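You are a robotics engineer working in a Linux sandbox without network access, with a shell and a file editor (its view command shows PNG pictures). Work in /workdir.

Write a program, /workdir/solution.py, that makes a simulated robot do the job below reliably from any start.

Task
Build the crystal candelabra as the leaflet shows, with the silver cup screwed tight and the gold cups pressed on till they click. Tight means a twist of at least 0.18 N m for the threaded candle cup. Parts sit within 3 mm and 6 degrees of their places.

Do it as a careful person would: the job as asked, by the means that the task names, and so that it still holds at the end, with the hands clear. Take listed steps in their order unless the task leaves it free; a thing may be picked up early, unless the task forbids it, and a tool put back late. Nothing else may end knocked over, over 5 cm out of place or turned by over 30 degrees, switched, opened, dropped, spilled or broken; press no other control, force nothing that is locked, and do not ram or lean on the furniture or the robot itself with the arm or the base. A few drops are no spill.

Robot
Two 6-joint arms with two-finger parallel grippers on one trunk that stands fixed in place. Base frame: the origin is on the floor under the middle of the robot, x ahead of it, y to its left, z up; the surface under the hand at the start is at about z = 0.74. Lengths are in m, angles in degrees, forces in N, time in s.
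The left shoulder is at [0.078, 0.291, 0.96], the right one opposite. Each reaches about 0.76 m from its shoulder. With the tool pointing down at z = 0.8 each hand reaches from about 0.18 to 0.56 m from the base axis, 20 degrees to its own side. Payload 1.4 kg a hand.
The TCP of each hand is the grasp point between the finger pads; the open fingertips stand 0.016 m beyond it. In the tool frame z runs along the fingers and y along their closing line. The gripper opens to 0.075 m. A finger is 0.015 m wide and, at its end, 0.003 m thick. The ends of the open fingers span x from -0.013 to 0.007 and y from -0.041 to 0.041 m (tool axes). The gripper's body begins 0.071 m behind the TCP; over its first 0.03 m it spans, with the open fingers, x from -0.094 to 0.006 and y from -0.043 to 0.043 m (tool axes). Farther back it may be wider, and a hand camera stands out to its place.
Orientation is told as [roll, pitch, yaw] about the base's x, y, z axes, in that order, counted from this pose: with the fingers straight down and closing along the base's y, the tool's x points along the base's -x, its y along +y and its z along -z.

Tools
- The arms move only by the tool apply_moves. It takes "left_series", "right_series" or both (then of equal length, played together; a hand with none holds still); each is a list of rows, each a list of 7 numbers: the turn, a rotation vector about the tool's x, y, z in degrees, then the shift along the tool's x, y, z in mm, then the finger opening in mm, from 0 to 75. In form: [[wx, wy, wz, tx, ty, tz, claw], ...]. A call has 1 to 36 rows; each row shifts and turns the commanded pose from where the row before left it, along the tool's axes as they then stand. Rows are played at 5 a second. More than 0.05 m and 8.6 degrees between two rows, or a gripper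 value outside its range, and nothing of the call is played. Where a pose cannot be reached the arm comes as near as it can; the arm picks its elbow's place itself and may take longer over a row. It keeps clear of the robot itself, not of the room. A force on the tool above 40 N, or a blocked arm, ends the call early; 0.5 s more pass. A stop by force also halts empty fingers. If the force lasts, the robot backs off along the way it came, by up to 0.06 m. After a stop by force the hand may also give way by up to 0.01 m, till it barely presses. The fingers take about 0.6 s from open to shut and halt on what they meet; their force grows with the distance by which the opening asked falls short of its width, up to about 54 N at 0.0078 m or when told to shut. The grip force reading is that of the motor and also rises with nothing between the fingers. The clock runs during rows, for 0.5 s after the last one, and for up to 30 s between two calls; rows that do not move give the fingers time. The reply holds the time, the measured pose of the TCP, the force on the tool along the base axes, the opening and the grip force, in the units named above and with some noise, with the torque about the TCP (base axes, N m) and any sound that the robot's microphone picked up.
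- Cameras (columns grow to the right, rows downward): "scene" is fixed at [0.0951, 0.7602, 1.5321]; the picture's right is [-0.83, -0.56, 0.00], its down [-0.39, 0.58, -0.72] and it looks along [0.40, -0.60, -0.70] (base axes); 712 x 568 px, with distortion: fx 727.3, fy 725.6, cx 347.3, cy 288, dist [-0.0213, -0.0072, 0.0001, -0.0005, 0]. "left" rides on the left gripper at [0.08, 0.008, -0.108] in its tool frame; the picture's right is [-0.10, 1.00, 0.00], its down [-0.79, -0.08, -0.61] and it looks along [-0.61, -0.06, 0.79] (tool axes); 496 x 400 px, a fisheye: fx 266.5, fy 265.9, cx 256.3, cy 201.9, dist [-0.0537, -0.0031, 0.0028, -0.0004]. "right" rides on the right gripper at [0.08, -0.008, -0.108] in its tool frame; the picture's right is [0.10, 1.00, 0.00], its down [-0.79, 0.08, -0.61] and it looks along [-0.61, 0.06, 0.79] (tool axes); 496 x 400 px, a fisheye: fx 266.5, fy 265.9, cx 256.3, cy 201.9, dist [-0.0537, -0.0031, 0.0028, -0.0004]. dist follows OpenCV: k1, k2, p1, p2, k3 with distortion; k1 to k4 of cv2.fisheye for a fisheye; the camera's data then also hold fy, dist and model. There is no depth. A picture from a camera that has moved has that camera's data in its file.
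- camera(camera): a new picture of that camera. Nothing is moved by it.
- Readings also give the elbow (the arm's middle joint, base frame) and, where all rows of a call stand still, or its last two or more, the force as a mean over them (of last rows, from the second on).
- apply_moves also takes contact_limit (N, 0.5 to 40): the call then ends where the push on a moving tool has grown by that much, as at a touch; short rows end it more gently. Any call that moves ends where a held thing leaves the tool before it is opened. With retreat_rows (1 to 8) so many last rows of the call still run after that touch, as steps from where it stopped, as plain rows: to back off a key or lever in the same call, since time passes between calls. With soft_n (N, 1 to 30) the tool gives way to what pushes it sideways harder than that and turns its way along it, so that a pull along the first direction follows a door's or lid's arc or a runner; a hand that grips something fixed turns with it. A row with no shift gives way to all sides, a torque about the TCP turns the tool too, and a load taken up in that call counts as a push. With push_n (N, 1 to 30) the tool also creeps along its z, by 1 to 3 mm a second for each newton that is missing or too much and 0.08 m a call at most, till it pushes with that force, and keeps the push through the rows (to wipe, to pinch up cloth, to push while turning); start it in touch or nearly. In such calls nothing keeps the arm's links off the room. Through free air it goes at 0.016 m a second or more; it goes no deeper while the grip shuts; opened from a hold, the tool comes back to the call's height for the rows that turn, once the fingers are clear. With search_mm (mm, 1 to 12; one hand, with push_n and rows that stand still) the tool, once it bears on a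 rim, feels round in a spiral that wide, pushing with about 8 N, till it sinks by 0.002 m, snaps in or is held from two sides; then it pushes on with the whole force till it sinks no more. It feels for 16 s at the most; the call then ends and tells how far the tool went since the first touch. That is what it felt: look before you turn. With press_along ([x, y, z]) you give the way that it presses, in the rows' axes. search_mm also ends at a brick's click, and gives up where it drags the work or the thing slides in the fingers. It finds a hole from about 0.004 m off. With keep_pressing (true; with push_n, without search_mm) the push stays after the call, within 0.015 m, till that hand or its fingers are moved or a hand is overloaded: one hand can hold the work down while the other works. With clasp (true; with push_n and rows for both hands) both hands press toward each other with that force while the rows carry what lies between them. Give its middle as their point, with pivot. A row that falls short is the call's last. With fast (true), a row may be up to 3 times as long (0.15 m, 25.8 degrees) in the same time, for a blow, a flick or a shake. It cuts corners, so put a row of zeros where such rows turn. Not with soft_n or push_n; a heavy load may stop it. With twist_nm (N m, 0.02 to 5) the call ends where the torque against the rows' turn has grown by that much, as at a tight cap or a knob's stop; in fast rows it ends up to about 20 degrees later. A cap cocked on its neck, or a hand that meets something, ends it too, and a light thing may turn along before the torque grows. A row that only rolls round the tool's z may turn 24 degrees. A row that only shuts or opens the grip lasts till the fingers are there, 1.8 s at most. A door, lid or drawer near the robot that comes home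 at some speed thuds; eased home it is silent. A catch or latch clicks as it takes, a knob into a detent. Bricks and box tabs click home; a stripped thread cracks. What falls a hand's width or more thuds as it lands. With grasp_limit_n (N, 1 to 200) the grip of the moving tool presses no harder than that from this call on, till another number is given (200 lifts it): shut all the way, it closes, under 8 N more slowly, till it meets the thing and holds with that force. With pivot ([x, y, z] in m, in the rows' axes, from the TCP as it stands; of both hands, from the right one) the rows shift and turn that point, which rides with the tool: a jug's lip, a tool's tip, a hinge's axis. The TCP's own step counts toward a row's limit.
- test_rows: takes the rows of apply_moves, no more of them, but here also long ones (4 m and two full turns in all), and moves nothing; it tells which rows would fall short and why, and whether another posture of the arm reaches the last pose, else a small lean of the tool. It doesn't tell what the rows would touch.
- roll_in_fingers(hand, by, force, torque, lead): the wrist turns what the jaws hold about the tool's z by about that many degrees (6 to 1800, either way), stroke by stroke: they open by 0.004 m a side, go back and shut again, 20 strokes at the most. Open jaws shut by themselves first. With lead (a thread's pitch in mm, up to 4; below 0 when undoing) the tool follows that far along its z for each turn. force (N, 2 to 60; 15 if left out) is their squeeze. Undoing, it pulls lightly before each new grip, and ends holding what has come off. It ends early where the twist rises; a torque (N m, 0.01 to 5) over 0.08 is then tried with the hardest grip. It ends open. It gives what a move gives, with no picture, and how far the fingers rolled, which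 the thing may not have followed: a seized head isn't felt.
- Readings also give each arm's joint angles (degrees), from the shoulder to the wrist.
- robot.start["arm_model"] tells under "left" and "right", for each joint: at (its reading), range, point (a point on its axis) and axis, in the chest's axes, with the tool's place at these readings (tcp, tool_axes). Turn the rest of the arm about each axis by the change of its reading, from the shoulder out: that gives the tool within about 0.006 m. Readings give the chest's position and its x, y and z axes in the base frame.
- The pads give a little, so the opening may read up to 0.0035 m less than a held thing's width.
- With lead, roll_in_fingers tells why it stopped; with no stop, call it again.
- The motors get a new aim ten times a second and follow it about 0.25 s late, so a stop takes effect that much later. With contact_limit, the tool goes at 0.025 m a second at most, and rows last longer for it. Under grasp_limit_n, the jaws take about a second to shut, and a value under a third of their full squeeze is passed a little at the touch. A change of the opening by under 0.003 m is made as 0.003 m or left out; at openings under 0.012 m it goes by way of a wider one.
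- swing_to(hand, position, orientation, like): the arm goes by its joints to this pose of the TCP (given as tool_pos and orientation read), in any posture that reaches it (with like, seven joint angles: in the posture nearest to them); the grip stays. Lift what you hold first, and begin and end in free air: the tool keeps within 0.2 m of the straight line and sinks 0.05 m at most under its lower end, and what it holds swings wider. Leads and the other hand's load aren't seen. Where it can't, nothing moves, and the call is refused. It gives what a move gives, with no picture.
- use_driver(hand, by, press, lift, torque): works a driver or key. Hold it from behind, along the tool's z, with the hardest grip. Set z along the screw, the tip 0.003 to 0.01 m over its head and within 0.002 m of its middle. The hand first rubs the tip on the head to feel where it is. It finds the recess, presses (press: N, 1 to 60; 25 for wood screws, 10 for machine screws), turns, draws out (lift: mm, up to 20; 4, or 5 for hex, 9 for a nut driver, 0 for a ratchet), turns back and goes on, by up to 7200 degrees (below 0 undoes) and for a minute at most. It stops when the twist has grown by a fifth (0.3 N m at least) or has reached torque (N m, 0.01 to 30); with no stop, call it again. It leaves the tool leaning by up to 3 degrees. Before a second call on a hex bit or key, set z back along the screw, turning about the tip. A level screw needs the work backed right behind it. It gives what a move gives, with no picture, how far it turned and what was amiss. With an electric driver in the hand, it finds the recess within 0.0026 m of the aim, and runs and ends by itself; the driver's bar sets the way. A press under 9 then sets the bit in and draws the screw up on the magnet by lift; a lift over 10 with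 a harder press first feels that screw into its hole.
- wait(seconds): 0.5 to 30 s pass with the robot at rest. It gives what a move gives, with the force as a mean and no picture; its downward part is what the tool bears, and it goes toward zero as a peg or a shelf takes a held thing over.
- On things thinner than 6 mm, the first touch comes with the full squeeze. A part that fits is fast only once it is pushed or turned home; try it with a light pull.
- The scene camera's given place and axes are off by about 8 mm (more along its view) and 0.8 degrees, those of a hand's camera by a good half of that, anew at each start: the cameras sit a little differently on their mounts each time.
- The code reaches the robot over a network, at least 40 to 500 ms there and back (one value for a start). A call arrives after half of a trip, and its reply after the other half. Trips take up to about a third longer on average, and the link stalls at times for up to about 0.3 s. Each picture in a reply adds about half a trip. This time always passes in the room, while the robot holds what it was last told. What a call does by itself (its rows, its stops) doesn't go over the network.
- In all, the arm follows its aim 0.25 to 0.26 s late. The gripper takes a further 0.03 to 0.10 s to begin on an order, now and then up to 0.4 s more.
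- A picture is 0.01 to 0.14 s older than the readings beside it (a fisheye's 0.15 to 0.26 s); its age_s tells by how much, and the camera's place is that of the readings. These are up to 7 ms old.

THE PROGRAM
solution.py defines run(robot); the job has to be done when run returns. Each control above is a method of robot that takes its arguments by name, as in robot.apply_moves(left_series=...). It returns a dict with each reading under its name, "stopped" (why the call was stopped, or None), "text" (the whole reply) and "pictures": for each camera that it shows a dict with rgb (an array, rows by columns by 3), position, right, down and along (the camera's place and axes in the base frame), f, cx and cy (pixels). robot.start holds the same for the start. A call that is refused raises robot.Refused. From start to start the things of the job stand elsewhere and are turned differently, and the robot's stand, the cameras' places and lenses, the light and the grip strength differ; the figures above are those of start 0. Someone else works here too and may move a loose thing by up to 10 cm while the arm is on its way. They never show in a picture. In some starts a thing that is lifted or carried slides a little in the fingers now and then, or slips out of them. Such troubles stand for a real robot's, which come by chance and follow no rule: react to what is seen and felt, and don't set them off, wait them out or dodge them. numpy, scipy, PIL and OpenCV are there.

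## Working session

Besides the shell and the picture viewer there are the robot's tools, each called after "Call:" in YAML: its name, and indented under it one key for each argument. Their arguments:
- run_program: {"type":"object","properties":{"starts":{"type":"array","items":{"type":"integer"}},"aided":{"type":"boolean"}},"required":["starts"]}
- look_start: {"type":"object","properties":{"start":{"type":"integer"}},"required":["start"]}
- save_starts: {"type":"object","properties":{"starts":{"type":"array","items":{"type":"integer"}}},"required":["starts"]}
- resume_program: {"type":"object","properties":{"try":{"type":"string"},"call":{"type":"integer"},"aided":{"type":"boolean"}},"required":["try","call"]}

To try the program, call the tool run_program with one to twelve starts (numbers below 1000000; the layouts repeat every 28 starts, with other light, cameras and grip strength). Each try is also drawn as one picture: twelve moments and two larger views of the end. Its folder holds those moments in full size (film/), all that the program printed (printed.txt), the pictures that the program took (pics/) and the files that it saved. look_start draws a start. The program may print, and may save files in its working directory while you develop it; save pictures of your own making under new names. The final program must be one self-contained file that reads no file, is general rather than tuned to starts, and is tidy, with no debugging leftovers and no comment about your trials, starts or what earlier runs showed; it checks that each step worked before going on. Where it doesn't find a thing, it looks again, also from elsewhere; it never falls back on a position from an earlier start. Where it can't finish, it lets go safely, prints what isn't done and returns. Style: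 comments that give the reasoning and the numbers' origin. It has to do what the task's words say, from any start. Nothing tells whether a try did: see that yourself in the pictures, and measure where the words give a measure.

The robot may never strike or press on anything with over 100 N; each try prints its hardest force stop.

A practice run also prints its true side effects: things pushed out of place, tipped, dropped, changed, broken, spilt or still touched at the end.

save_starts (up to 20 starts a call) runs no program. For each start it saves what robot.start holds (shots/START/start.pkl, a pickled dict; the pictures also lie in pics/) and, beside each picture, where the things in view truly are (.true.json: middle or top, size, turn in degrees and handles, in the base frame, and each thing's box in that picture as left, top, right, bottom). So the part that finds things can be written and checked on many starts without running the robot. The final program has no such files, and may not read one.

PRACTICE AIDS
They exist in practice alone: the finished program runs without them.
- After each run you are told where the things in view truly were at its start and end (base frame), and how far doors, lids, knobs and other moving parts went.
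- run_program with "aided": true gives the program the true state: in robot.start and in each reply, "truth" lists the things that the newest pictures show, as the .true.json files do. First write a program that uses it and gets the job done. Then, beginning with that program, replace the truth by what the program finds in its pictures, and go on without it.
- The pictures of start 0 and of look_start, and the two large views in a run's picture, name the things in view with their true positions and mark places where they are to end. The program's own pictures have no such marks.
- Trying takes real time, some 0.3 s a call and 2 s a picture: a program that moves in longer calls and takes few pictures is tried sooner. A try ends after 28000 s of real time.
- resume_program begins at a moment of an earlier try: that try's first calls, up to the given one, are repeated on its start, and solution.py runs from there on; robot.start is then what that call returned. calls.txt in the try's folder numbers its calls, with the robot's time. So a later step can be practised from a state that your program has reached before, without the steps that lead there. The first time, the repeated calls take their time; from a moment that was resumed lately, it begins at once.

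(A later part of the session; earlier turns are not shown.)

```bash
cd /workdir; cat src/00_head.py src/10_kin.py src/20_cam.py
```

```text
import functools
import math

import cv2
import numpy as np
from scipy import ndimage
from scipy.sparse.csgraph import dijkstra
from scipy.spatial import ConvexHull, cKDTree
from scipy.spatial.distance import cdist
from scipy.spatial.transform import Rotation

# ======================================================================================
# Small helpers. Lengths are metres and angles radians unless a name says otherwise.
# ======================================================================================

MM = 0.001
DEG = math.pi / 180
TABLE = 0.74
UP = np.array([0.0, 0.0, 1.0])
HANDS = ("left", "right")
SIDE = {"left": 1.0, "right": -1.0}
OTHER = {"left": "right", "right": "left"}


class Trouble(Exception):
    """A step did not work out; the caller may look again and retry."""


def norm(v):
    return np.linalg.norm(v, axis=-1)


def unit(v):
    return v / np.maximum(norm(v), 1e-12)[..., None]


def wrap(angle, period=2 * math.pi):
    return (angle + period / 2) % period - period / 2


def flat(angle):
    """The level unit vector with this heading."""
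    return np.stack([np.cos(angle), np.sin(angle), np.zeros_like(angle)], -1)


def about(axis, angle):
    """Rotation matrices about the coordinate axis 0, 1 or 2."""
    c, s = np.cos(angle), np.sin(angle)
    i, j = (axis + 1) % 3, (axis + 2) % 3
    R = np.zeros(np.shape(angle) + (3, 3))
    R[..., axis, axis] = 1
    R[..., i, i], R[..., i, j], R[..., j, i], R[..., j, j] = c, -s, s, c
    return R


def turn(rotvec):
    return Rotation.from_rotvec(rotvec).as_matrix()


def rotvec(R):
    return Rotation.from_matrix(R).as_rotvec()


def skew(v):
    return np.cross(np.eye(3), v[..., None, :])


def swing(a, b):
    """The smallest rotation that takes the unit vector a to b."""
    axis = np.cross(a, b)
    return turn(unit(axis) * math.atan2(norm(axis), a @ b))


def angle_between(a, b):
    return np.arctan2(norm(np.cross(a, b)), (a * b).sum(-1))


def attitude(heading, lean, bank=0.0):
    """Tool axes: fingers leaning from straight down toward a heading, banked about them."""
    return about(2, heading) @ about(1, math.pi - np.asarray(lean)) @ about(2, bank)


def apply(R, v):
    return (R @ np.asarray(v, float)[..., None])[..., 0]


class Pose:
    """One rigid placement or a stack of them: axes R (as columns) and origin p."""

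    def __init__(self, R, p):
        self.R, self.p = np.asarray(R, float), np.asarray(p, float)

    def __matmul__(self, other):
        if isinstance(other, Pose):
            return Pose(self.R @ other.R, self.p + apply(self.R, other.p))
        return self.p + (np.asarray(other) @ self.R.T if self.R.ndim == 2 else apply(self.R, other))

    def __getitem__(self, index):
        count = np.broadcast_shapes(self.R.shape[:-2], self.p.shape[:-1])
        return Pose(np.broadcast_to(self.R, count + (3, 3))[index], np.broadcast_to(self.p, count + (3,))[index])

    def inv(self):
        back = self.R.swapaxes(-1, -2)
        return Pose(back, -apply(back, self.p))

    def local(self, points):
        return (points - self.p) @ self.R if self.R.ndim == 2 else apply(self.R.swapaxes(-1, -2), points - self.p)

    def shifted(self, shift):
        return Pose(self.R, self.p + shift)

    def turned(self, R, pivot):
        return Pose(R @ self.R, pivot + apply(R, self.p - pivot))

    def minus(self, other):
        """The turn and the shift (base axes) that lead from the other pose to this one."""
        return np.r_[rotvec(self.R @ other.R.T), self.p - other.p]

    def plus(self, move):
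        return Pose(turn(move[..., :3]) @ self.R, self.p + move[..., 3:])

    @property
    def axis(self):
        return self.R[..., 2]


# ======================================================================================
# The arms. The link lengths are those of robot.start["arm_model"], turned back to the
# posture with the upper arm upright and the forearm and fingers pointing ahead; the six
# angles here count from that posture, with the same signs for both arms.
# ======================================================================================

LINKS = np.array([[0, 0, 0], [0.02, 0, 0], [0, 0, 0.264], [0.245, 0, 0.06], [0.074, 0, 0], [0, 0, 0]])
JOINT_AXES = (2, 1, 1, 1, 2, 0)
TOOL_AXES = np.array([[0.0, 0, 1], [0, 1, 0], [-1, 0, 0]])
WRIST = np.array([-0.044, 0, -0.1663])  # where the last two joint axes cross, in the tool frame
LOWEST = np.array([-148, -88, -88, -88, -88, -118]) * DEG
HIGHEST = np.array([148, 118, 85, 88, 88, 118]) * DEG
# How stiffly the joints follow their command (N m per rad), from their lag under a known weight.
STIFFNESS = np.array([400, 400, 450, 14, 12, 10])
NO_LOAD = np.zeros(6)
# Rough mass (kg) and its middle for the links from the upper arm on. They only shape the sag,
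# whose size the calibration finds.
LINK_MASSES = ((1.5, (0, 0, 0.13)), (1.0, (0.125, 0, 0.05)), (0.45, (0.055, 0, 0.04)),
               (0.4, (0.035, 0, 0)), (0.65, (0.065, 0, 0)))


def stated_base(hand):
    """The arm's first axis, at the height of its shoulder."""
    return Pose(np.eye(3), [0.06, 0.3 * SIDE[hand], 0.96])


def link_frames(base, q):
    """Origins (..., 6, 3) and axes (..., 6, 3, 3) of the links at joint angles q (..., 6)."""
    R, p = base.R, base.p + np.zeros(q.shape[:-1] + (3,))
    origins, axes = [], []
    for k in range(6):
        p = p + R @ LINKS[k]
        R = R @ about(JOINT_AXES[k], q[..., k])
        origins.append(p)
        axes.append(R)
    return np.stack(origins, -2), np.stack(axes, -3)


def forward(base, q):
    origins, axes = link_frames(base, q)
    R = axes[..., 5, :, :] @ TOOL_AXES
    return Pose(R, origins[..., 5, :] - R @ WRIST)


def inverse(base, tool):
    """Joint angles (elbow up) for one or many tool poses; NaN where out of reach."""
    w = base.local(tool.p + tool.R @ WRIST)
    yaw = np.arctan2(w[..., 1], w[..., 0])
    L = about(2, -yaw) @ base.R.T @ tool.R @ TOOL_AXES.T
    pitch = np.arctan2(-L[..., 2, 0], L[..., 0, 0])
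    x = np.hypot(w[..., 0], w[..., 1]) - LINKS[1, 0] - LINKS[4, 0] * np.cos(pitch)
    z = w[..., 2] + LINKS[4, 0] * np.sin(pitch)
    upper, fore, far = LINKS[2, 2], norm(LINKS[3]), np.hypot(x, z)
    with np.errstate(invalid="ignore"):
        lift = np.arctan2(x, z) - np.arccos((upper**2 + far**2 - fore**2) / (2 * upper * far))
        elbow = math.pi - np.arccos((upper**2 + fore**2 - far**2) / (2 * upper * fore))
    elbow = elbow - math.atan2(LINKS[3, 0], LINKS[3, 2])
    return np.stack([yaw, lift, elbow, pitch - lift - elbow, np.arcsin(np.clip(L[..., 1, 0], -1, 1)),
                     np.arctan2(-L[..., 1, 2], L[..., 1, 1])], -1)


def joint_axes(axes):
    return np.stack([axes[..., k, :, JOINT_AXES[k]] for k in range(6)], -2)


def gravity_torque(base, q):
    origins, axes = link_frames(base, q)
    along, torque = joint_axes(axes), np.zeros(q.shape)
    for k, (mass, middle) in enumerate(LINK_MASSES, 1):
        lever = (origins[..., k, :] + axes[..., k, :, :] @ middle)[..., None, :] - origins[..., :k + 1, :]
        torque[..., :k + 1] += (along[..., :k + 1, :] * np.cross(lever, -9.81 * mass * UP)).sum(-1)
    return torque


def load_torque(base, q, load):
    """The joint torques from a load: a force on the hand (base axes) and where it acts (tool frame)."""
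    origins, axes = link_frames(base, q)
    lever = (forward(base, q) @ load[3:])[..., None, :] - origins
    return (joint_axes(axes) * np.cross(lever, load[:3])).sum(-1)


def camera_mount(hand):
    """The camera's stated place in the tool frame (axes: right, down, along)."""
    s = SIDE[hand]
    along, right = unit(np.array([-0.609, -0.0597 * s, 0.791])), np.array([-0.0975 * s, 0.9952, 0])
    down = unit(np.cross(along, right))
    return Pose(np.stack([np.cross(down, along), down, along], 1), [0.08, 0.008 * s, -0.108])


class ArmModel:
    """Where an arm truly is for its readings.

    The joints read with an offset and give under the arm's weight, the camera sits off its mount
    and the arm off its stand. `errors` holds 6 offsets, 6 sags (rad per N m), the mount's turn
    and shift, and the stand's turn and shift.
    """

    # Usual values and scatter of these errors, from fits to a few hundred pictures.
    USUAL = np.r_[np.zeros(6), np.array([0, 0.035, 0.04, 0.3, 0.8, 0]) * DEG, np.zeros(6),
                  0, -1.15 * DEG, 0, 4 * MM, 0, -5.5 * MM]
    SCATTER = np.r_[np.array([0.5, 0.5, 0.5, 2, 2, 3]) * DEG, np.array([1e-3, 0.01, 0.01, 0.05, 0.2, 1e-3]) * DEG,
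                    [0.3 * DEG] * 3, 6 * MM, 2.5 * MM, 6 * MM, [0.3 * DEG] * 3, [5 * MM] * 3]

    def __init__(self, hand):
        self.hand, self.stated = hand, stated_base(hand)
        self.set(self.USUAL.copy())

    def set(self, errors):
        mount = camera_mount(self.hand)
        self.errors = errors
        self.mount = Pose(turn(errors[12:15]) @ mount.R, mount.p + errors[15:18])
        self.base = Pose(turn(errors[18:21]), self.stated.p + errors[21:24])

    def torque(self, q, load):
        return gravity_torque(self.base, q) + load_torque(self.base, q, load)

    def true_joints(self, read, torque):
        return read + self.errors[:6] + self.errors[6:12] * torque

    def read_joints(self, true, load):
        read = true - self.errors[:6]
        return read - self.errors[6:12] * self.torque(read, load)

    def camera(self, read, torque):
        return forward(self.base, self.true_joints(read, torque)) @ self.mount

    def camera_slopes(self, read, torque):
        """How the camera turns and shifts (6 rows, base axes) with each of the errors."""
        origins, axes = link_frames(self.base, self.true_joints(read, torque))
        along, tool, eye = joint_axes(axes), axes[5] @ TOOL_AXES, self.camera(read, torque).p
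        joints = np.c_[along, np.cross(along, eye - origins)].T
        zero, one = np.zeros((3, 3)), np.eye(3)
        return np.c_[joints, joints * torque, np.r_[tool, zero], np.r_[zero, tool],
                     np.r_[one, -skew(eye - self.base.p)], np.r_[zero, one]]

    def slack(self, q):
        """How far the true angles q are from the nearest joint stop; negative when out of reach."""
        read = q - self.errors[:6]
        return np.nan_to_num(np.minimum(read - LOWEST, HIGHEST - read).min(-1), nan=-1.0)


# ======================================================================================
# Pictures, and the calibration of both arms from them
# ======================================================================================

class Picture:
    """One picture of a hand camera with the camera's true place."""

    def __init__(self, data, model, gap, others=(), load=NO_LOAD):
        self.model, self.hand, self.others = model, model.hand, list(others)
        self.rgb = np.asarray(data["rgb"], np.uint8)
        self.focal = np.array([data["f"], data["fy"]])
        self.middle = np.array([data["cx"], data["cy"]])
        self.bend = np.r_[np.asarray(data["dist"], float)[::-1], 1.0]
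        axes = np.array([data["right"], data["down"], data["along"]]).T
        told = Pose(turn(rotvec(axes)), data["position"])
        self.read = inverse(model.stated, told @ camera_mount(self.hand).inv())
        self.torque = model.torque(self.read, load)
        self.place()
        self.free = self.off_gripper(gap)

    def edges(self):
        return EdgeMap(self.rgb)

    def off_gripper(self, gap):
        """The pixels that show neither the hand's own gripper nor the black rim of the fisheye."""
        lit = cv2.blur(self.rgb.max(2), (3, 3)) > 14
        rows, columns = np.indices(lit.shape)
        centre = np.hypot(columns - self.middle[0], rows - self.middle[1]) < 0.9 * self.focal[0]
        free = cv2.erode((lit | centre).astype(np.uint8), np.ones((9, 9), np.uint8), borderValue=0)
        return self.blank(free, gripper(self.hand, self.tool, gap)[:3])

    def blank(self, mask, bodies):
        """Clear the pixels of a mask that show these bodies, and three more all round."""
        for body in bodies:
            for solid in body.shape.solids:
                local = self.camera.local(body.pose @ solid.creases[0])
                if len(local := local[local[:, 2] > 0]):
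                    outline = cv2.convexHull((self.pixels(local) * 4).astype(np.int32))
                    cv2.fillConvexPoly(mask, outline, 0, shift=2)
                    cv2.polylines(mask, [outline], True, 0, 6, shift=2)
        return mask

    def place(self, nudge=np.zeros(6)):
        """Place the camera by the arm's model, nudged by a small turn and shift."""
        camera = self.model.camera(self.read, self.torque)
        self.camera = Pose(turn(nudge[:3]) @ camera.R, camera.p + nudge[3:])
        self.tool = self.camera @ self.model.mount.inv()

    def pixels(self, local):
        """Pixels of points given in the camera's own axes (OpenCV's fisheye model)."""
        off = np.hypot(local[..., 0], local[..., 1])
        theta = np.arctan2(off, local[..., 2])
        reach = theta * np.polyval(self.bend, np.minimum(theta, 1.4) ** 2) / np.maximum(off, 1e-9)
        return self.middle + self.focal * local[..., :2] * reach[..., None]

    def project(self, points):
        return self.pixels(self.camera.local(points))

    def local_rays(self, pixels):
        xy = (pixels - self.middle) / self.focal
        theta = reach = np.maximum(norm(xy), 1e-9)
        for _ in range(8):
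            theta = reach / np.polyval(self.bend, theta**2)
        return np.concatenate([xy * (np.sin(theta) / reach)[..., None], np.cos(theta)[..., None]], -1)

    def rays(self, pixels):
        return self.local_rays(pixels) @ self.camera.R.T

    def on_level(self, pixels, z):
        rays = self.rays(pixels)
        return self.camera.p + rays * ((z - self.camera.p[2]) / np.minimum(rays[..., 2], -1e-3))[..., None]
```

```bash
cd /workdir; cat src/30_shapes.py src/32_parts.py
```

```text
# ======================================================================================
# Shapes. One description serves to keep clear of a thing (signed distance, surface dots)
# and to find it in a picture (the edges that it shows from a given eye).
# ======================================================================================

def spaced(length, step):
    """Evenly spread shares of a length, about a step apart."""
    count = max(1, int(math.ceil(length / step)))
    return (np.arange(count) + 0.5) / count


class Lathe:
    """A turned solid: its section as (radius, height) corners in mm, anticlockwise."""

    CELL, BORDER = 0.2 * MM, 12 * MM

    def __init__(self, section, at=(0, 0, 0)):
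        self.at, self.corners = np.array(at) * MM, np.array(section, float) * MM
        self.sides = np.roll(self.corners, -1, 0) - self.corners
        self.normals = unit(self.sides[:, ::-1] * [1, -1])
        self.outer = 2 * self.corners[:, 0] + self.sides[:, 0] > 0  # the axis itself is no surface
        self.low = np.array([0, self.corners[:, 1].min() - self.BORDER])
        self.high = self.corners.max(0) + self.BORDER
        self.table = None
        self.creases = self.rings()

    def around(self, rz, angle):
        return flat(angle) * rz[..., :1] + UP * rz[..., 1:]

    def rings(self):
        """Points on the corner circles: place, tangent, the two faces' normals, length."""
        counts = np.where(self.corners[:, 0] > 0, np.clip(self.corners[:, 0] * 3200, 20, 90), 0).astype(int)
        k = np.repeat(np.arange(len(counts)), counts)
        angle = np.concatenate([spaced(n, 1) for n in counts if n]) * 2 * math.pi
        return (self.at + self.around(self.corners[k], angle), flat(angle + math.pi / 2),
                self.around(self.normals[k - 1], angle), self.around(self.normals[k], angle),
                2 * math.pi * self.corners[k, 0] / counts[k])

    def flanks(self, eye):
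        """Points on the straight lines along which the cones turn away from the eye."""
        eye = eye - self.at
        with np.errstate(divide="ignore", invalid="ignore"):
            cos = (((self.corners - [0, eye[2]]) * self.normals).sum(1) / (self.normals[:, 0] * norm(eye[:2])))
        sides = np.nonzero(self.outer & (np.abs(cos) < 1))[0]
        shares = [spaced(norm(self.sides[k]), 2 * MM) for k in sides] * 2
        counts = np.array([len(s) for s in shares], int)
        k = np.repeat(np.r_[sides, sides], counts)
        angle = math.atan2(eye[1], eye[0]) + np.arccos(cos[k]) * np.repeat([1] * len(sides) + [-1] * len(sides), counts)
        rz = self.corners[k] + self.sides[k] * np.concatenate(shares + [[]])[:, None]
        return (self.at + self.around(rz, angle), self.around(unit(self.sides[k]), angle),
                self.around(self.normals[k], angle), norm(self.sides[k]) / np.repeat(counts, counts))

    def distance(self, points):
        if self.table is None:
            rz = np.stack(np.meshgrid(*[np.arange(a, b + self.CELL, self.CELL) for a, b in zip(self.low, self.high)],
                                      indexing="ij"), -1)
            gap, inside = np.full(rz.shape[:2], 1.0), np.zeros(rz.shape[:2], bool)
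            for corner, side in zip(self.corners[self.outer], self.sides[self.outer]):
                off = rz - corner
                gap = np.minimum(gap, norm(off - np.clip(off @ side / (side @ side), 0, 1)[..., None] * side))
                if side[1]:
                    share = (off[..., 1] + 1e-8) / side[1]
                    inside ^= (share >= 0) & (share < 1) & (off[..., 0] < share * side[0])
            self.table = np.where(inside, -gap, gap)
        points = points - self.at
        r, z = np.hypot(points[..., 0], points[..., 1]), points[..., 2]
        near_r, near_z = np.minimum(r, self.high[0]), np.clip(z, self.low[1], self.high[1])
        gap = self.table[(near_r / self.CELL + 0.5).astype(int), ((near_z - self.low[1]) / self.CELL + 0.5).astype(int)]
        return gap + 0.7 * np.hypot(r - near_r, z - near_z)

    def dots(self, step):
        rz = np.concatenate([corner + side * (spaced(norm(side), step)[:, None] - 0.5 / math.ceil(norm(side) / step))
                             for corner, side in zip(self.corners[self.outer], self.sides[self.outer])]
                            + [self.corners[~self.outer]])
        return self.at + np.concatenate([self.around(p, 2 * math.pi * spaced(p[0] * 8, step)) for p in rz])


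class Convex:
    """The hull of some corners (mm)."""

    def __init__(self, corners):
        self.corners = np.array(corners, float) * MM
        hull = ConvexHull(self.corners)
        self.faces, self.planes = hull.simplices, np.unique(hull.equations.round(6), axis=0)
        rows = []
        for i, neighbours in enumerate(hull.neighbors):
            for corner, k in enumerate(neighbours):
                one, two = hull.equations[[i, k], :3]
                if i < k and one @ two < 0.9999:
                    a, b = self.corners[np.delete(self.faces[i], corner)]
                    shares = spaced(norm(b - a), 2.5 * MM)
                    rows += [(a + (b - a) * s, unit(b - a), one, two, norm(b - a) / len(shares)) for s in shares]
        self.creases = [np.array(column) for column in zip(*rows)]

    @staticmethod
    def box(x, y, z):
        return Convex([(a, b, c) for a in x for b in y for c in z])

    def flanks(self, eye):
        return np.zeros((0, 3)), np.zeros((0, 3)), np.zeros((0, 3)), np.zeros(0)

    def distance(self, points):
        return (points @ self.planes[:, :3].T + self.planes[:, 3]).max(-1)

    def dots(self, step):
        dots = [self.corners]
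        for a, b, c in self.corners[self.faces]:
            u, v = np.meshgrid(*[np.linspace(0, 1, int(norm(side) / step * 2) + 2) for side in (b - a, c - a)])
            dots.append(a + u[u + v <= 1, None] * (b - a) + v[u + v <= 1, None] * (c - a))
        return np.concatenate(dots)


def thin_out(points, step):
    return points[np.sort(np.unique(np.round(points / step).astype(int), axis=0, return_index=True)[1])]


class Shape:
    """A union of solids."""

    def __init__(self, name, solids, step=3.0):
        self.name, self.solids = name, solids
        dots = np.concatenate([solid.dots(step * MM) for solid in solids])
        self.hull = dots[ConvexHull(dots).vertices]
        self.corners = thin_out(self.hull, 10 * MM)
        self.dots = thin_out(np.r_[self.hull, dots], 0.8 * step * MM)
        self.middle = (dots.min(0) + dots.max(0)) / 2
        self.radius = norm(dots - self.middle).max()
        self.creases = [np.concatenate(column) for column in zip(*[solid.creases for solid in solids])]

    def distance(self, points):
        return np.minimum.reduce([solid.distance(points) for solid in self.solids])

    def edges(self, eye):
        """Outlines and sharp creases that face the eye: points, tangents, outward normals, weights."""
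        points, tangents, one, two, length = self.creases
        front = ((eye - points) * one).sum(1) > 0, ((eye - points) * two).sum(1) > 0
        outline = front[0] != front[1]
        keep = outline | (front[0] & front[1] & ((one * two).sum(1) < 0.75))
        found = [(points[keep], tangents[keep], unit(one + two)[keep], (length * np.where(outline, 1, 0.6))[keep])]
        return [np.concatenate(column) for column in zip(*found, *[solid.flanks(eye) for solid in self.solids])]


class Body:
    """A shape at a pose."""

    def __init__(self, shape, pose):
        self.shape, self.pose = shape, pose

    @property
    def middle(self):
        return self.pose @ self.shape.middle

    def dots(self):
        return self.pose @ self.shape.dots

    def distance(self, points):
        return self.shape.distance(self.pose.local(points))


def hidden(points, eye, bodies):
    """Which points a body or the table hides from the eye (by marching along each line of sight)."""
    way, far = unit(eye - points), norm(eye - points)
    blocked = points[:, 2] < TABLE - 2 * MM
    for body in bodies:
        along = ((body.middle - points) * way).sum(1)
        half = np.sqrt(np.maximum(body.shape.radius**2 - norm(body.middle - points) ** 2 + along**2, 0))
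        gone, end = np.maximum(along - half, 0), np.minimum(along + half, far - 15 * MM)
        live = np.nonzero(~blocked & (gone < end))[0]
        start, heading = body.pose.local(points), way @ body.pose.R
        while len(live):
            gap = body.shape.distance(start[live] + heading[live] * gone[live, None])
            blocked[live[gap < 0]] = True
            gone[live] += np.maximum(gap, 1 * MM + 0.02 * gone[live])
            live = live[(gap >= 0) & (gone[live] < end[live])]
    return blocked


# The kit's parts, each upright as in the leaflet with its lowest point at the origin. The sections
# (mm) are fitted to close-up pictures of the parts, good to about 0.3 mm.

def bead(radius, height):
    """A faceted ball with flat ends and a bore."""
    end, belt = (0.52 * radius, 0), (0.87 * radius, 0.2 * height)
    half = [(4.4, 0), end, belt]
    return Lathe(half + [(radius, height / 2)] + [(r, height - z) for r, z in half[::-1]])


def cup(stem, bore):
    """A candle cup on a stem of this length."""
    return Lathe([(bore, 0), (9, 0), (9, stem), (14.5, stem + 5), (14.5, stem + 27), (12.5, stem + 27), (11, stem + 22),
                  (11, stem + 5), (0, stem + 5), (0, stem + 2), (3.8, stem + 2), (3.8, 1.5)])


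ROD_TOP = 170
FOOT = Shape("foot", [Lathe([(0, 0), (66, 0), (66, 9.5), (61.5, 12.7), (20, 19.3), (14, 26), (0, 26)]),
                      Lathe([(0, 20), (3.6, 20), (3.6, ROD_TOP - 1.7), (2.4, ROD_TOP), (0, ROD_TOP)])], 4)
LARGE_BALL = Shape("large ball", [bead(21, 34)])
SMALL_BALL = Shape("small ball", [bead(18, 30)])
RING = Shape("spacer ring", [Lathe([(5.7, 0), (10, 0), (14, 2.7), (14, 11.3), (10, 14), (5.7, 14), (4.4, 12), (4.4, 2)])])
DISH = Shape("drip dish", [Lathe([(5.5, 0), (24.5, 0), (27, 3), (27, 12), (23.5, 12), (23.5, 4), (5.5, 4)])])
DROP = Shape("drop", [Lathe([(0, 0), (4.2, 13), (4, 47), (8, 47), (8, 57), (5, 60), (3.5, 60), (2.5, 62.5), (0, 62.5)])], 2)
GOLD_CUP = Shape("gold cup", [cup(8, 5.3)])
SILVER_CUP = Shape("silver cup", [cup(14, 4.4)])
CANDLE = Shape("candle", [Lathe([(0, 0), (10.2, 0), (10.2, 89), (1.5, 89), (4, 95), (0, 106)])])
POST = [(0, 0), (12.8, 0), (12.8, 10), (7.3, 15), (7.3, 19), (12, 25), (12, 28), (3.9, 28), (3.9, 39.5), (2.3, 42), (0, 42)]
POSTS = np.array([(120, 0, 0), (-120, 0, 0)])
EYES = np.array([(60, 0, 0), (-60, 0, 0), (0, 60, 0), (0, -60, 0)])
CROSS_ARM = Shape("cross arm", [
    Lathe([(5.6, 0), (14, 0), (14, 16), (5.6, 16), (4.4, 14), (4.4, 2)]), *[Lathe(POST, at) for at in POSTS],
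    *[Lathe([(6.2, 0), (10.5, 0), (10.5, 10), (6.2, 10)], at) for at in EYES],
    *[Convex.box((s * a, s * b), (-5.3, 5.3), (0, 10)) for s in (1, -1) for a, b in ((11, 53), (67, 110))],
    *[Convex.box((-5.3, 5.3), (s * 11, s * 53), (0, 10)) for s in (1, -1)]])
# The two wooden blocks that belong to the kit's packing: an empty one, and the one that the candles stand in.
EMPTY_BLOCK = Shape("empty block", [Convex.box((-100, 100), (-22, 22), (0, 56))], 5)
CANDLE_BLOCK = Shape("candle block", [Convex.box((-95, 95), (-27, 27), (0, 26))], 5)
CANDLE_HOLES = np.array([(-62, 0, 5), (0, 0, 5), (62, 0, 5)])

# Weight (N) and the height of its middle (mm), from the arm's lag with the part in hand.
WEIGHTS = {FOOT: (13.5, 9), LARGE_BALL: (0.8, 17), SMALL_BALL: (0.5, 15), RING: (0.4, 7), DISH: (0.3, 4), DROP: (0.2, 47),
           GOLD_CUP: (0.5, 16), SILVER_CUP: (0.5, 20), CANDLE: (0.25, 42), CROSS_ARM: (3.0, 8)}

# The gripper in the tool frame (mm), carved from pictures that each hand took of the other. A finger
# is given with its pad at y = 0, as rows of height, back edge, front edge and thickness.
FINGER_ROWS = (((16, -2, 7, 3), (0, -17.5, 7.3, 6.5)), ((0, -17.5, 7.3, 6.5), (-40, -64, 8, 23), (-55, -90, 8, 29)),
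               ((-55, -90, 8, 29), (-70, -90, 8, 29)))
FINGERS = [Shape("finger", [Convex([(x, s * y, z) for z, back, front, thick in rows for x in (back, front)
                                    for y in (0, thick)]) for rows in FINGER_ROWS], 5) for s in (1, -1)]
PALM = Shape("palm", [Convex.box((-95, 7), (-44, 44), (-88, -69)), Convex.box((-95, -35), (-44, 44), (-69, -56)),
                      Lathe([(0, -205), (31, -205), (31, -84), (0, -84)], (-44, 0, 0))], 8)
CAMERA = {hand: Shape("camera", [Convex.box((74, 101), np.array([-13, 13]) + 8 * side, (-134, -107)),
                                 Convex.box((-15, 76), np.array([-5, 5]) + 8 * side, (-126, -114))], 6)
          for hand, side in SIDE.items()}


def gripper(hand, tool, gap):
    """The bodies of a hand at a tool pose, fingers first."""
    fingers = [Body(shape, tool.shifted(tool.R[..., 1] * s * gap / 2)) for shape, s in zip(FINGERS, (1, -1))]
    return fingers + [Body(PALM, tool), Body(CAMERA[hand], tool)]


# Generous hulls of the upper arm, the forearm and the wrist, each in its link's axes (mm).
LINK_SHAPES = {1: Shape("upper arm", [Convex.box((-40, 40), (-48, 48), (-40, 304))], 15),
               2: Shape("forearm", [Convex([(x + a, y, z + b) for x, z in ((0, 0), (50, 60), (245, 60))
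                                            for a in (-36, 36) for b in (-36, 36) for y in (-40, 40)])], 12),
               3: Shape("wrist", [Convex.box((-30, 108), (-36, 36), (-34, 82))], 10)}
```

```bash
cd /workdir; cat src/40_fit.py src/45_calib.py
```

```text
# ======================================================================================
# Fitting shapes to the edges in pictures
# ======================================================================================

def sample(image, pixels, mode=cv2.INTER_LINEAR):
    """The image's values at any array of pixels; zero outside."""
    spots = np.ascontiguousarray(pixels, np.float32).reshape(-1, 2)
    padded = np.zeros((-(-len(spots) // 1024) * 1024 + 1024, 2), np.float32)
    padded[:len(spots)] = spots
    values = cv2.remap(image, padded.reshape(-1, 1024, 2), None, mode)
    return values.reshape((-1,) + image.shape[2:])[:len(spots)].reshape(pixels.shape[:-1] + image.shape[2:])


class EdgeMap:
    """A picture's colour gradients, and from them how strongly an edge of each direction shows."""

    # Brightness and two colour differences. Those count more, since shadows leave them alone.
    CHANNELS = np.array([[0.33, 0.34, 0.33], [0.8, -0.8, 0], [0.4, 0.4, -0.8]], np.float32)

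    def __init__(self, rgb):
        image = cv2.GaussianBlur(rgb.astype(np.float32) @ self.CHANNELS.T, (0, 0), 0.6)
        self.dx, self.dy = (cv2.Scharr(image, cv2.CV_32F, *d) / 32 for d in ((1, 0), (0, 1)))
        xx, yy, xy = ((a * b).sum(2) for a, b in ((self.dx, self.dx), (self.dy, self.dy), (self.dx, self.dy)))
        self.grain = math.sqrt(np.percentile((xx + yy)[100:300, 100:400], 30)) + 0.2
        usual = cv2.GaussianBlur(xx + yy, (0, 0), 1.5) + (2.5 * self.grain) ** 2
        # Doubled-angle form: against a curve's doubled normal it gives about 1 on an edge along the
        # curve, -1 on one across it, and nothing on average in clutter.
        field = np.stack([xx - yy, 2 * xy], -1) / usual[..., None]
        self.fields = {0: field / np.maximum(norm(field), 1)[..., None]}

    def agreement(self, pixels, normals, blur=0):
        if blur not in self.fields:
            self.fields[blur] = cv2.GaussianBlur(self.fields[0], (0, 0), blur) * math.hypot(1, blur)
        field, x, y = sample(self.fields[blur], pixels), normals[..., 0], normals[..., 1]
        return field[..., 0] * (x * x - y * y) + field[..., 1] * 2 * x * y

    def peaks(self, pixels, normals, reach):
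        """Edges met along each normal: their offsets (pixels) and their strengths (0 to 1, 0 for none)."""
        steps = np.arange(-reach - 0.5, reach + 0.6, 0.5)
        spots = pixels[:, None] + normals[:, None] * steps[:, None]
        dx, dy = sample(self.dx, spots, cv2.INTER_CUBIC), sample(self.dy, spots, cv2.INTER_CUBIC)
        x, y = normals[:, 0, None, None], normals[:, 1, None, None]
        across, along = norm(dx * x + dy * y), norm(dy * x - dx * y)
        before, here, after = across[:, :-2], across[:, 1:-1], across[:, 2:]
        offset = steps[1:-1] + 0.25 * (after - before) / np.maximum(2 * here - before - after, 1e-6)
        clear = np.maximum(here**2 - 3 * along[:, 1:-1] ** 2, 0)
        strength = clear / (here**2 + (3 * self.grain) ** 2) * np.sqrt(here / (across.max(1)[:, None] + 1e-6))
        peak = (here > before) & (here >= after)
        return np.where(peak, offset, 0), strength * peak


def freedom(shift, tilt=0.0, spin=0.0, axes=np.eye(3)):
    """How far a pose may be off (one sigma), as columns of turn and shift, in the given axes."""
    sizes = np.r_[tilt, tilt, spin, np.broadcast_to(shift, 3)]
    return (np.kron(np.eye(2), axes) * sizes)[:, sizes > 0]


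class Guess:
    """Bodies that move as one, their freedom about a pivot, and how far from it their edges count."""

    def __init__(self, bodies, free, pivot=None, within=np.inf):
        self.bodies, self.free, self.within = bodies, free, within
        self.pivot = bodies[0].middle if pivot is None else pivot
        self.start, self.state = [body.pose for body in bodies], np.zeros(free.shape[1])
        self.score = self.seen = 0.0

    def set(self, state):
        self.state, move = state, self.free @ state
        for body, pose in zip(self.bodies, self.start):
            body.pose = pose.turned(turn(move[:3]), self.pivot).shifted(move[3:])

    @property
    def centre(self):
        return self.pivot + self.free[3:] @ self.state

    def edges(self, picture, others):
        edges = visible_edges(self.bodies, picture, others)
        return [column[norm(edges[0] - self.centre) < self.within] for column in edges]


def visible_edges(bodies, picture, others):
    """Edge points of the bodies that the picture shows: places, tangents and weights (pixels of edge)."""
    eye, found = picture.camera.p, []
    for body in bodies:
        points, tangents, normals, weights = body.shape.edges(body.pose.local(eye))
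        found.append((body.pose @ points, tangents @ body.pose.R.T, normals @ body.pose.R.T, weights))
    points, tangents, normals, weights = [np.concatenate(column) for column in zip(*found)]
    keep = np.nonzero(sample(picture.free, picture.project(points), cv2.INTER_NEAREST))[0]
    keep = keep[~hidden(points[keep] + 0.4 * MM * normals[keep], eye, list(bodies) + others + picture.others)]
    points, tangents = points[keep], tangents[keep]
    shown = norm(np.cross(tangents, unit(points - eye))) * picture.focal[0] / norm(points - eye)
    return points, tangents, weights[keep] * shown


def edge_normals(picture, points, tangents):
    pixels = picture.project(points)
    return pixels, unit(picture.project(points + 1e-4 * tangents) - pixels)[..., ::-1] * [1, -1]


def search(guess, pictures, others, count=600, blur=1.0):
    """Move the guess to where it agrees best with the pictures (turning it by a few degrees at most).

    Tries `count` states over its freedom, then more round the best of them; returns the best merit.
    """
    random, centre, views = np.random.default_rng(0), guess.centre, [guess.edges(p, others) for p in pictures]

    def merits(states, blur):
        moves = (states - guess.state) @ guess.free.T
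        R, total = turn(moves[:, :3]).transpose(0, 2, 1), -2 * (states**2).sum(1)
        for picture, (points, tangents, weights) in zip(pictures, views):
            every = len(points) // 100 + 1
            pixels, normals = edge_normals(picture, centre + moves[:, None, 3:] + (points[::every] - centre) @ R, tangents[::every] @ R)
            total += picture.edges.agreement(pixels, normals, blur) @ weights[::every] * every
        return total

    size = len(guess.state)
    states = np.r_[[guess.state], random.normal(0, 1.1, (count, size))]
    best = states[np.argsort(-merits(states, blur))[:8]]
    states = (best + random.normal(0, min(0.4, 1.5 * count ** (-1 / size)), (count // 16, 8, size))).reshape(-1, size)
    states = np.r_[best, states]
    total = merits(states, min(blur, 1.0))
    guess.set(states[np.argmax(total)])
    return total.max()


def fit(guesses, pictures, others=(), reach=4.0, play=1.0):
    """Draw the guesses onto the pictures' edges, from up to `reach` pixels away.

    Each camera may be off a little too, alike for all guesses, so their places relative to each
    other come out better than their own. Sets each guess's score (0 to 1) and pixels of edge seen.
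    """
    ends = np.cumsum([0] + [len(g.state) for g in guesses] + [6] * len(pictures))
    blocks = [slice(a, b) for a, b in zip(ends, ends[1:])]
    loose, nudges = np.r_[[0.1 * DEG] * 3, [0.3 * MM] * 3] * play, np.zeros((len(pictures), 6))
    tolerances = np.r_[np.geomspace(reach / 2, 0.6, 5), 0.6]
    for round_, tolerance in enumerate(tolerances):
        if round_ % 3 == 0:
            rest = [list(others) + [b for h in guesses if h is not g for b in h.bodies] for g in guesses]
            edges = [[g.edges(p, r) for p in pictures] for g, r in zip(guesses, rest)]
            frames = [g.bodies[0].pose.inv() for g in guesses]
        now = np.concatenate([g.state for g in guesses] + [nudges.ravel()])
        H, b = np.eye(len(now)), -now
        for guess, block, frame, views in zip(guesses, blocks, frames, edges):
            moved, guess.score, guess.seen = guess.bodies[0].pose @ frame, 0.0, 1e-6
            for picture, own, nudge, (points, tangents, weights) in zip(pictures, blocks[len(guesses):], nudges * loose, views):
                if not len(points):
                    continue
                eye = picture.camera.p
                points, tangents = moved @ points, tangents @ moved.R.T
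                shown = points + nudge[3:] + np.cross(nudge[:3], points - eye)
                pixels, normals = edge_normals(picture, shown, tangents)
                offsets, strengths = picture.edges.peaks(pixels, normals, max(2.0, round(2.5 * tolerance)))
                pull = strengths * np.exp(-0.5 * (offsets / tolerance) ** 2)
                miss, sure = (pull * offsets).sum(1) / (pull.sum(1) + 1e-9), pull.max(1)
                slope = ((picture.project(shown[:, None] + 1e-5 * np.eye(3)) - pixels[:, None]) * normals[:, None]).sum(2) / 1e-5
                J = np.zeros((len(points), len(now)))
                J[:, block] = np.c_[np.cross(points - guess.centre, slope), slope] @ guess.free
                J[:, own] = np.c_[np.cross(points - eye, slope), slope] * loose
                # An edge's errors hang together over some 8 pixels of its length.
                weighted = J.T * (weights * sure / 8 / tolerance**2)
                H, b = H + weighted @ J, b + weighted @ miss
                guess.score, guess.seen = guess.score + weights @ sure, guess.seen + weights.sum()
            guess.score /= guess.seen
        spread = np.linalg.inv(H)
        now = now + 1.3 * spread @ b
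        for guess, block in zip(guesses, blocks):
            guess.set(now[block])
            guess.spread = guess.free @ spread[block, block] @ guess.free.T
        nudges = now[ends[len(guesses)]:].reshape(-1, 6)
    return nudges * loose

def find_features(picture):
    """SIFT points off the gripper, as rays in the camera's axes and unit descriptors."""
    grey = cv2.cvtColor(picture.rgb, cv2.COLOR_RGB2GRAY)
    mask = cv2.erode(picture.free.astype(np.uint8), np.ones((9, 9), np.uint8))
    points, looks = cv2.SIFT_create(contrastThreshold=0.02).detectAndCompute(grey, mask)
    if len(points) < 2:
        return np.zeros((0, 3)), np.zeros((0, 128), np.float32)
    # Large blobs shift with the viewpoint. OpenCV's SIFT reads a quarter pixel too far.
    small = np.array([p.size < 6 for p in points])
    rays = picture.local_rays(np.array([p.pt for p in points]) - 0.25)
    return rays[small], np.sqrt(looks / looks.sum(1, keepdims=True))[small]


def match_features(a, b):
    """Index pairs that choose each other clearly and agree on one relative camera pose."""
    (rays_a, looks_a), (rays_b, looks_b) = a, b
    none = np.zeros((0, 2), int)
    if min(len(rays_a), len(rays_b)) < 15:
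        return none
    alike = looks_a @ looks_b.T
    best = alike.argmax(1)
    second, first = (1 - np.partition(alike, -2, axis=1)[:, -2:]).T
    i = np.nonzero((alike.argmax(0)[best] == np.arange(len(best))) & (first < 0.64 * second))[0]
    if len(i) < 15:
        return none
    u, v = rays_a[i], rays_b[best[i]]
    _, good = cv2.findEssentialMat(u[:, :2] / u[:, 2:], v[:, :2] / v[:, 2:], np.eye(3), cv2.RANSAC, 0.999, 0.004)
    return none if good is None or good.sum() < 15 else np.c_[i, best[i]][good[:, 0] > 0]


class Calibration:
    """Bundle adjustment of the arms' errors on whatever points the pictures share."""

    # What the model leaves unexplained in a single picture (play in the joints).
    PLAY = np.r_[[0.07 * DEG] * 3, [0.15 * MM] * 3]

    def __init__(self, models):
        self.models, self.pictures, self.features, self.matches = models, [], [], []

    def add(self, picture):
        features = find_features(picture)
        self.matches += [(len(self.features), k, match_features(features, known))
                         for k, known in enumerate(self.features)]
        self.pictures.append(picture)
        self.features.append(features)

    def tracks(self):
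        """Chains of matched points, one per picture at most, as (picture, track, ray) arrays."""
        chain = {}
        for i, k, pairs in sorted(self.matches, key=lambda m: -len(m[2])):
            for a, b in pairs.tolist():
                one, two = chain.setdefault((i, a), {i: a}), chain.setdefault((k, b), {k: b})
                if one is not two and not one.keys() & two.keys():
                    one.update(two)
                    chain.update({seen: one for seen in two.items()})
        chains = [c for c in {id(c): c for c in chain.values()}.values() if len(c) >= 3]
        seen = [(i, n, self.features[i][0][a]) for n, c in enumerate(chains) for i, a in c.items()]
        if len(chains) < 100:
            raise Trouble("the pictures share too few points to calibrate the arms")
        return [np.array(column) for column in zip(*seen)]

    def solve(self, rough=20.0):
        """Fit the errors; `rough` is how many pixels the present model may be off."""
        shot, track, local = self.tracks()
        count, points, each = len(self.pictures), track.max() + 1, len(ArmModel.USUAL)
        focal = self.pictures[0].focal[0]
        nudges, weight, far = np.zeros((count, 6)), np.ones(len(shot)), np.ones(len(shot))
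        prior = np.r_[ArmModel.SCATTER, ArmModel.SCATTER, np.tile(self.PLAY, count)] ** -2.0

        def total(index, size, values):
            out = np.zeros((size,) + values.shape[1:])
            np.add.at(out, index, values)
            return out

        # The tolerance shrinks step by step, so that wrong matches drop out as the model improves.
        for tolerance in np.r_[np.geomspace(rough, 0.7, 14), [0.7] * 4]:
            eye = np.array([p.camera.p for p in self.pictures])[shot]
            ray = np.einsum("nij,nj->ni", np.array([p.camera.R for p in self.pictures])[shot], local)
            for _ in range(2):
                across = (np.eye(3) - ray[:, :, None] * ray[:, None]) * (weight / far**2)[:, None, None]
                place = np.linalg.solve(total(track, points, across) + 1e-9 * np.eye(3),
                                        total(track, points, across @ eye[..., None]))[..., 0]
                far = np.maximum(norm(place[track] - eye), 0.1)
            to = unit(place[track] - eye)
            miss = (to - ray) * focal
            weight = (1 + (norm(miss) / tolerance) ** 2) ** -2.0 * (far > 0.1) + 1e-6
            by_point = (np.eye(3) - to[:, :, None] * to[:, None]) * (focal / far)[:, None, None]
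            J = np.concatenate([skew(ray) * focal, -by_point, by_point], 2)
            weighted = J.transpose(0, 2, 1) * (weight * 2 / tolerance**2)[:, None, None]
            H, g = weighted @ J, (weighted @ miss[..., None])[..., 0]
            # Eliminate the points (Schur complement), which leaves six unknowns a picture.
            cross = np.zeros((count, 6, points, 3))
            cross[shot, :, track] = H[:, :6, 6:]
            inner = np.linalg.inv(total(track, points, H[:, 6:, 6:]) + 0.01 * np.eye(3))
            through = (cross.reshape(-1, points, 3).transpose(1, 0, 2) @ inner).transpose(1, 0, 2).reshape(6 * count, -1)
            S = -through @ cross.reshape(6 * count, -1).T
            b = total(shot, count, g[:, :6]).ravel() - through @ total(track, points, g[:, 6:]).ravel()
            T = np.c_[np.zeros((6 * count, 2 * each)), np.eye(6 * count)]
            for i, (picture, own) in enumerate(zip(self.pictures, total(shot, count, H[:, :6, :6]))):
                rows, first = slice(6 * i, 6 * i + 6), each * HANDS.index(picture.hand)
                S[rows, rows] += own
                T[rows, first:first + each] = picture.model.camera_slopes(picture.read, picture.torque)
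            now = np.concatenate([self.models[h].errors - ArmModel.USUAL for h in HANDS] + [nudges.ravel()])
            step = -np.linalg.solve(T.T @ S @ T + np.diag(prior), T.T @ b + prior * now)
            for k, hand in enumerate(HANDS):
                self.models[hand].set(self.models[hand].errors + step[each * k:each * (k + 1)])
            nudges += step[2 * each:].reshape(-1, 6)
            for picture, nudge in zip(self.pictures, nudges):
                picture.place(nudge)
        self.nudges = nudges
        self.support = np.bincount(shot, norm(miss) < 1, count)
        self.points = place[np.bincount(track, norm(miss) < 0.7, points) >= 4]
        return float(np.median(norm(miss)))
```

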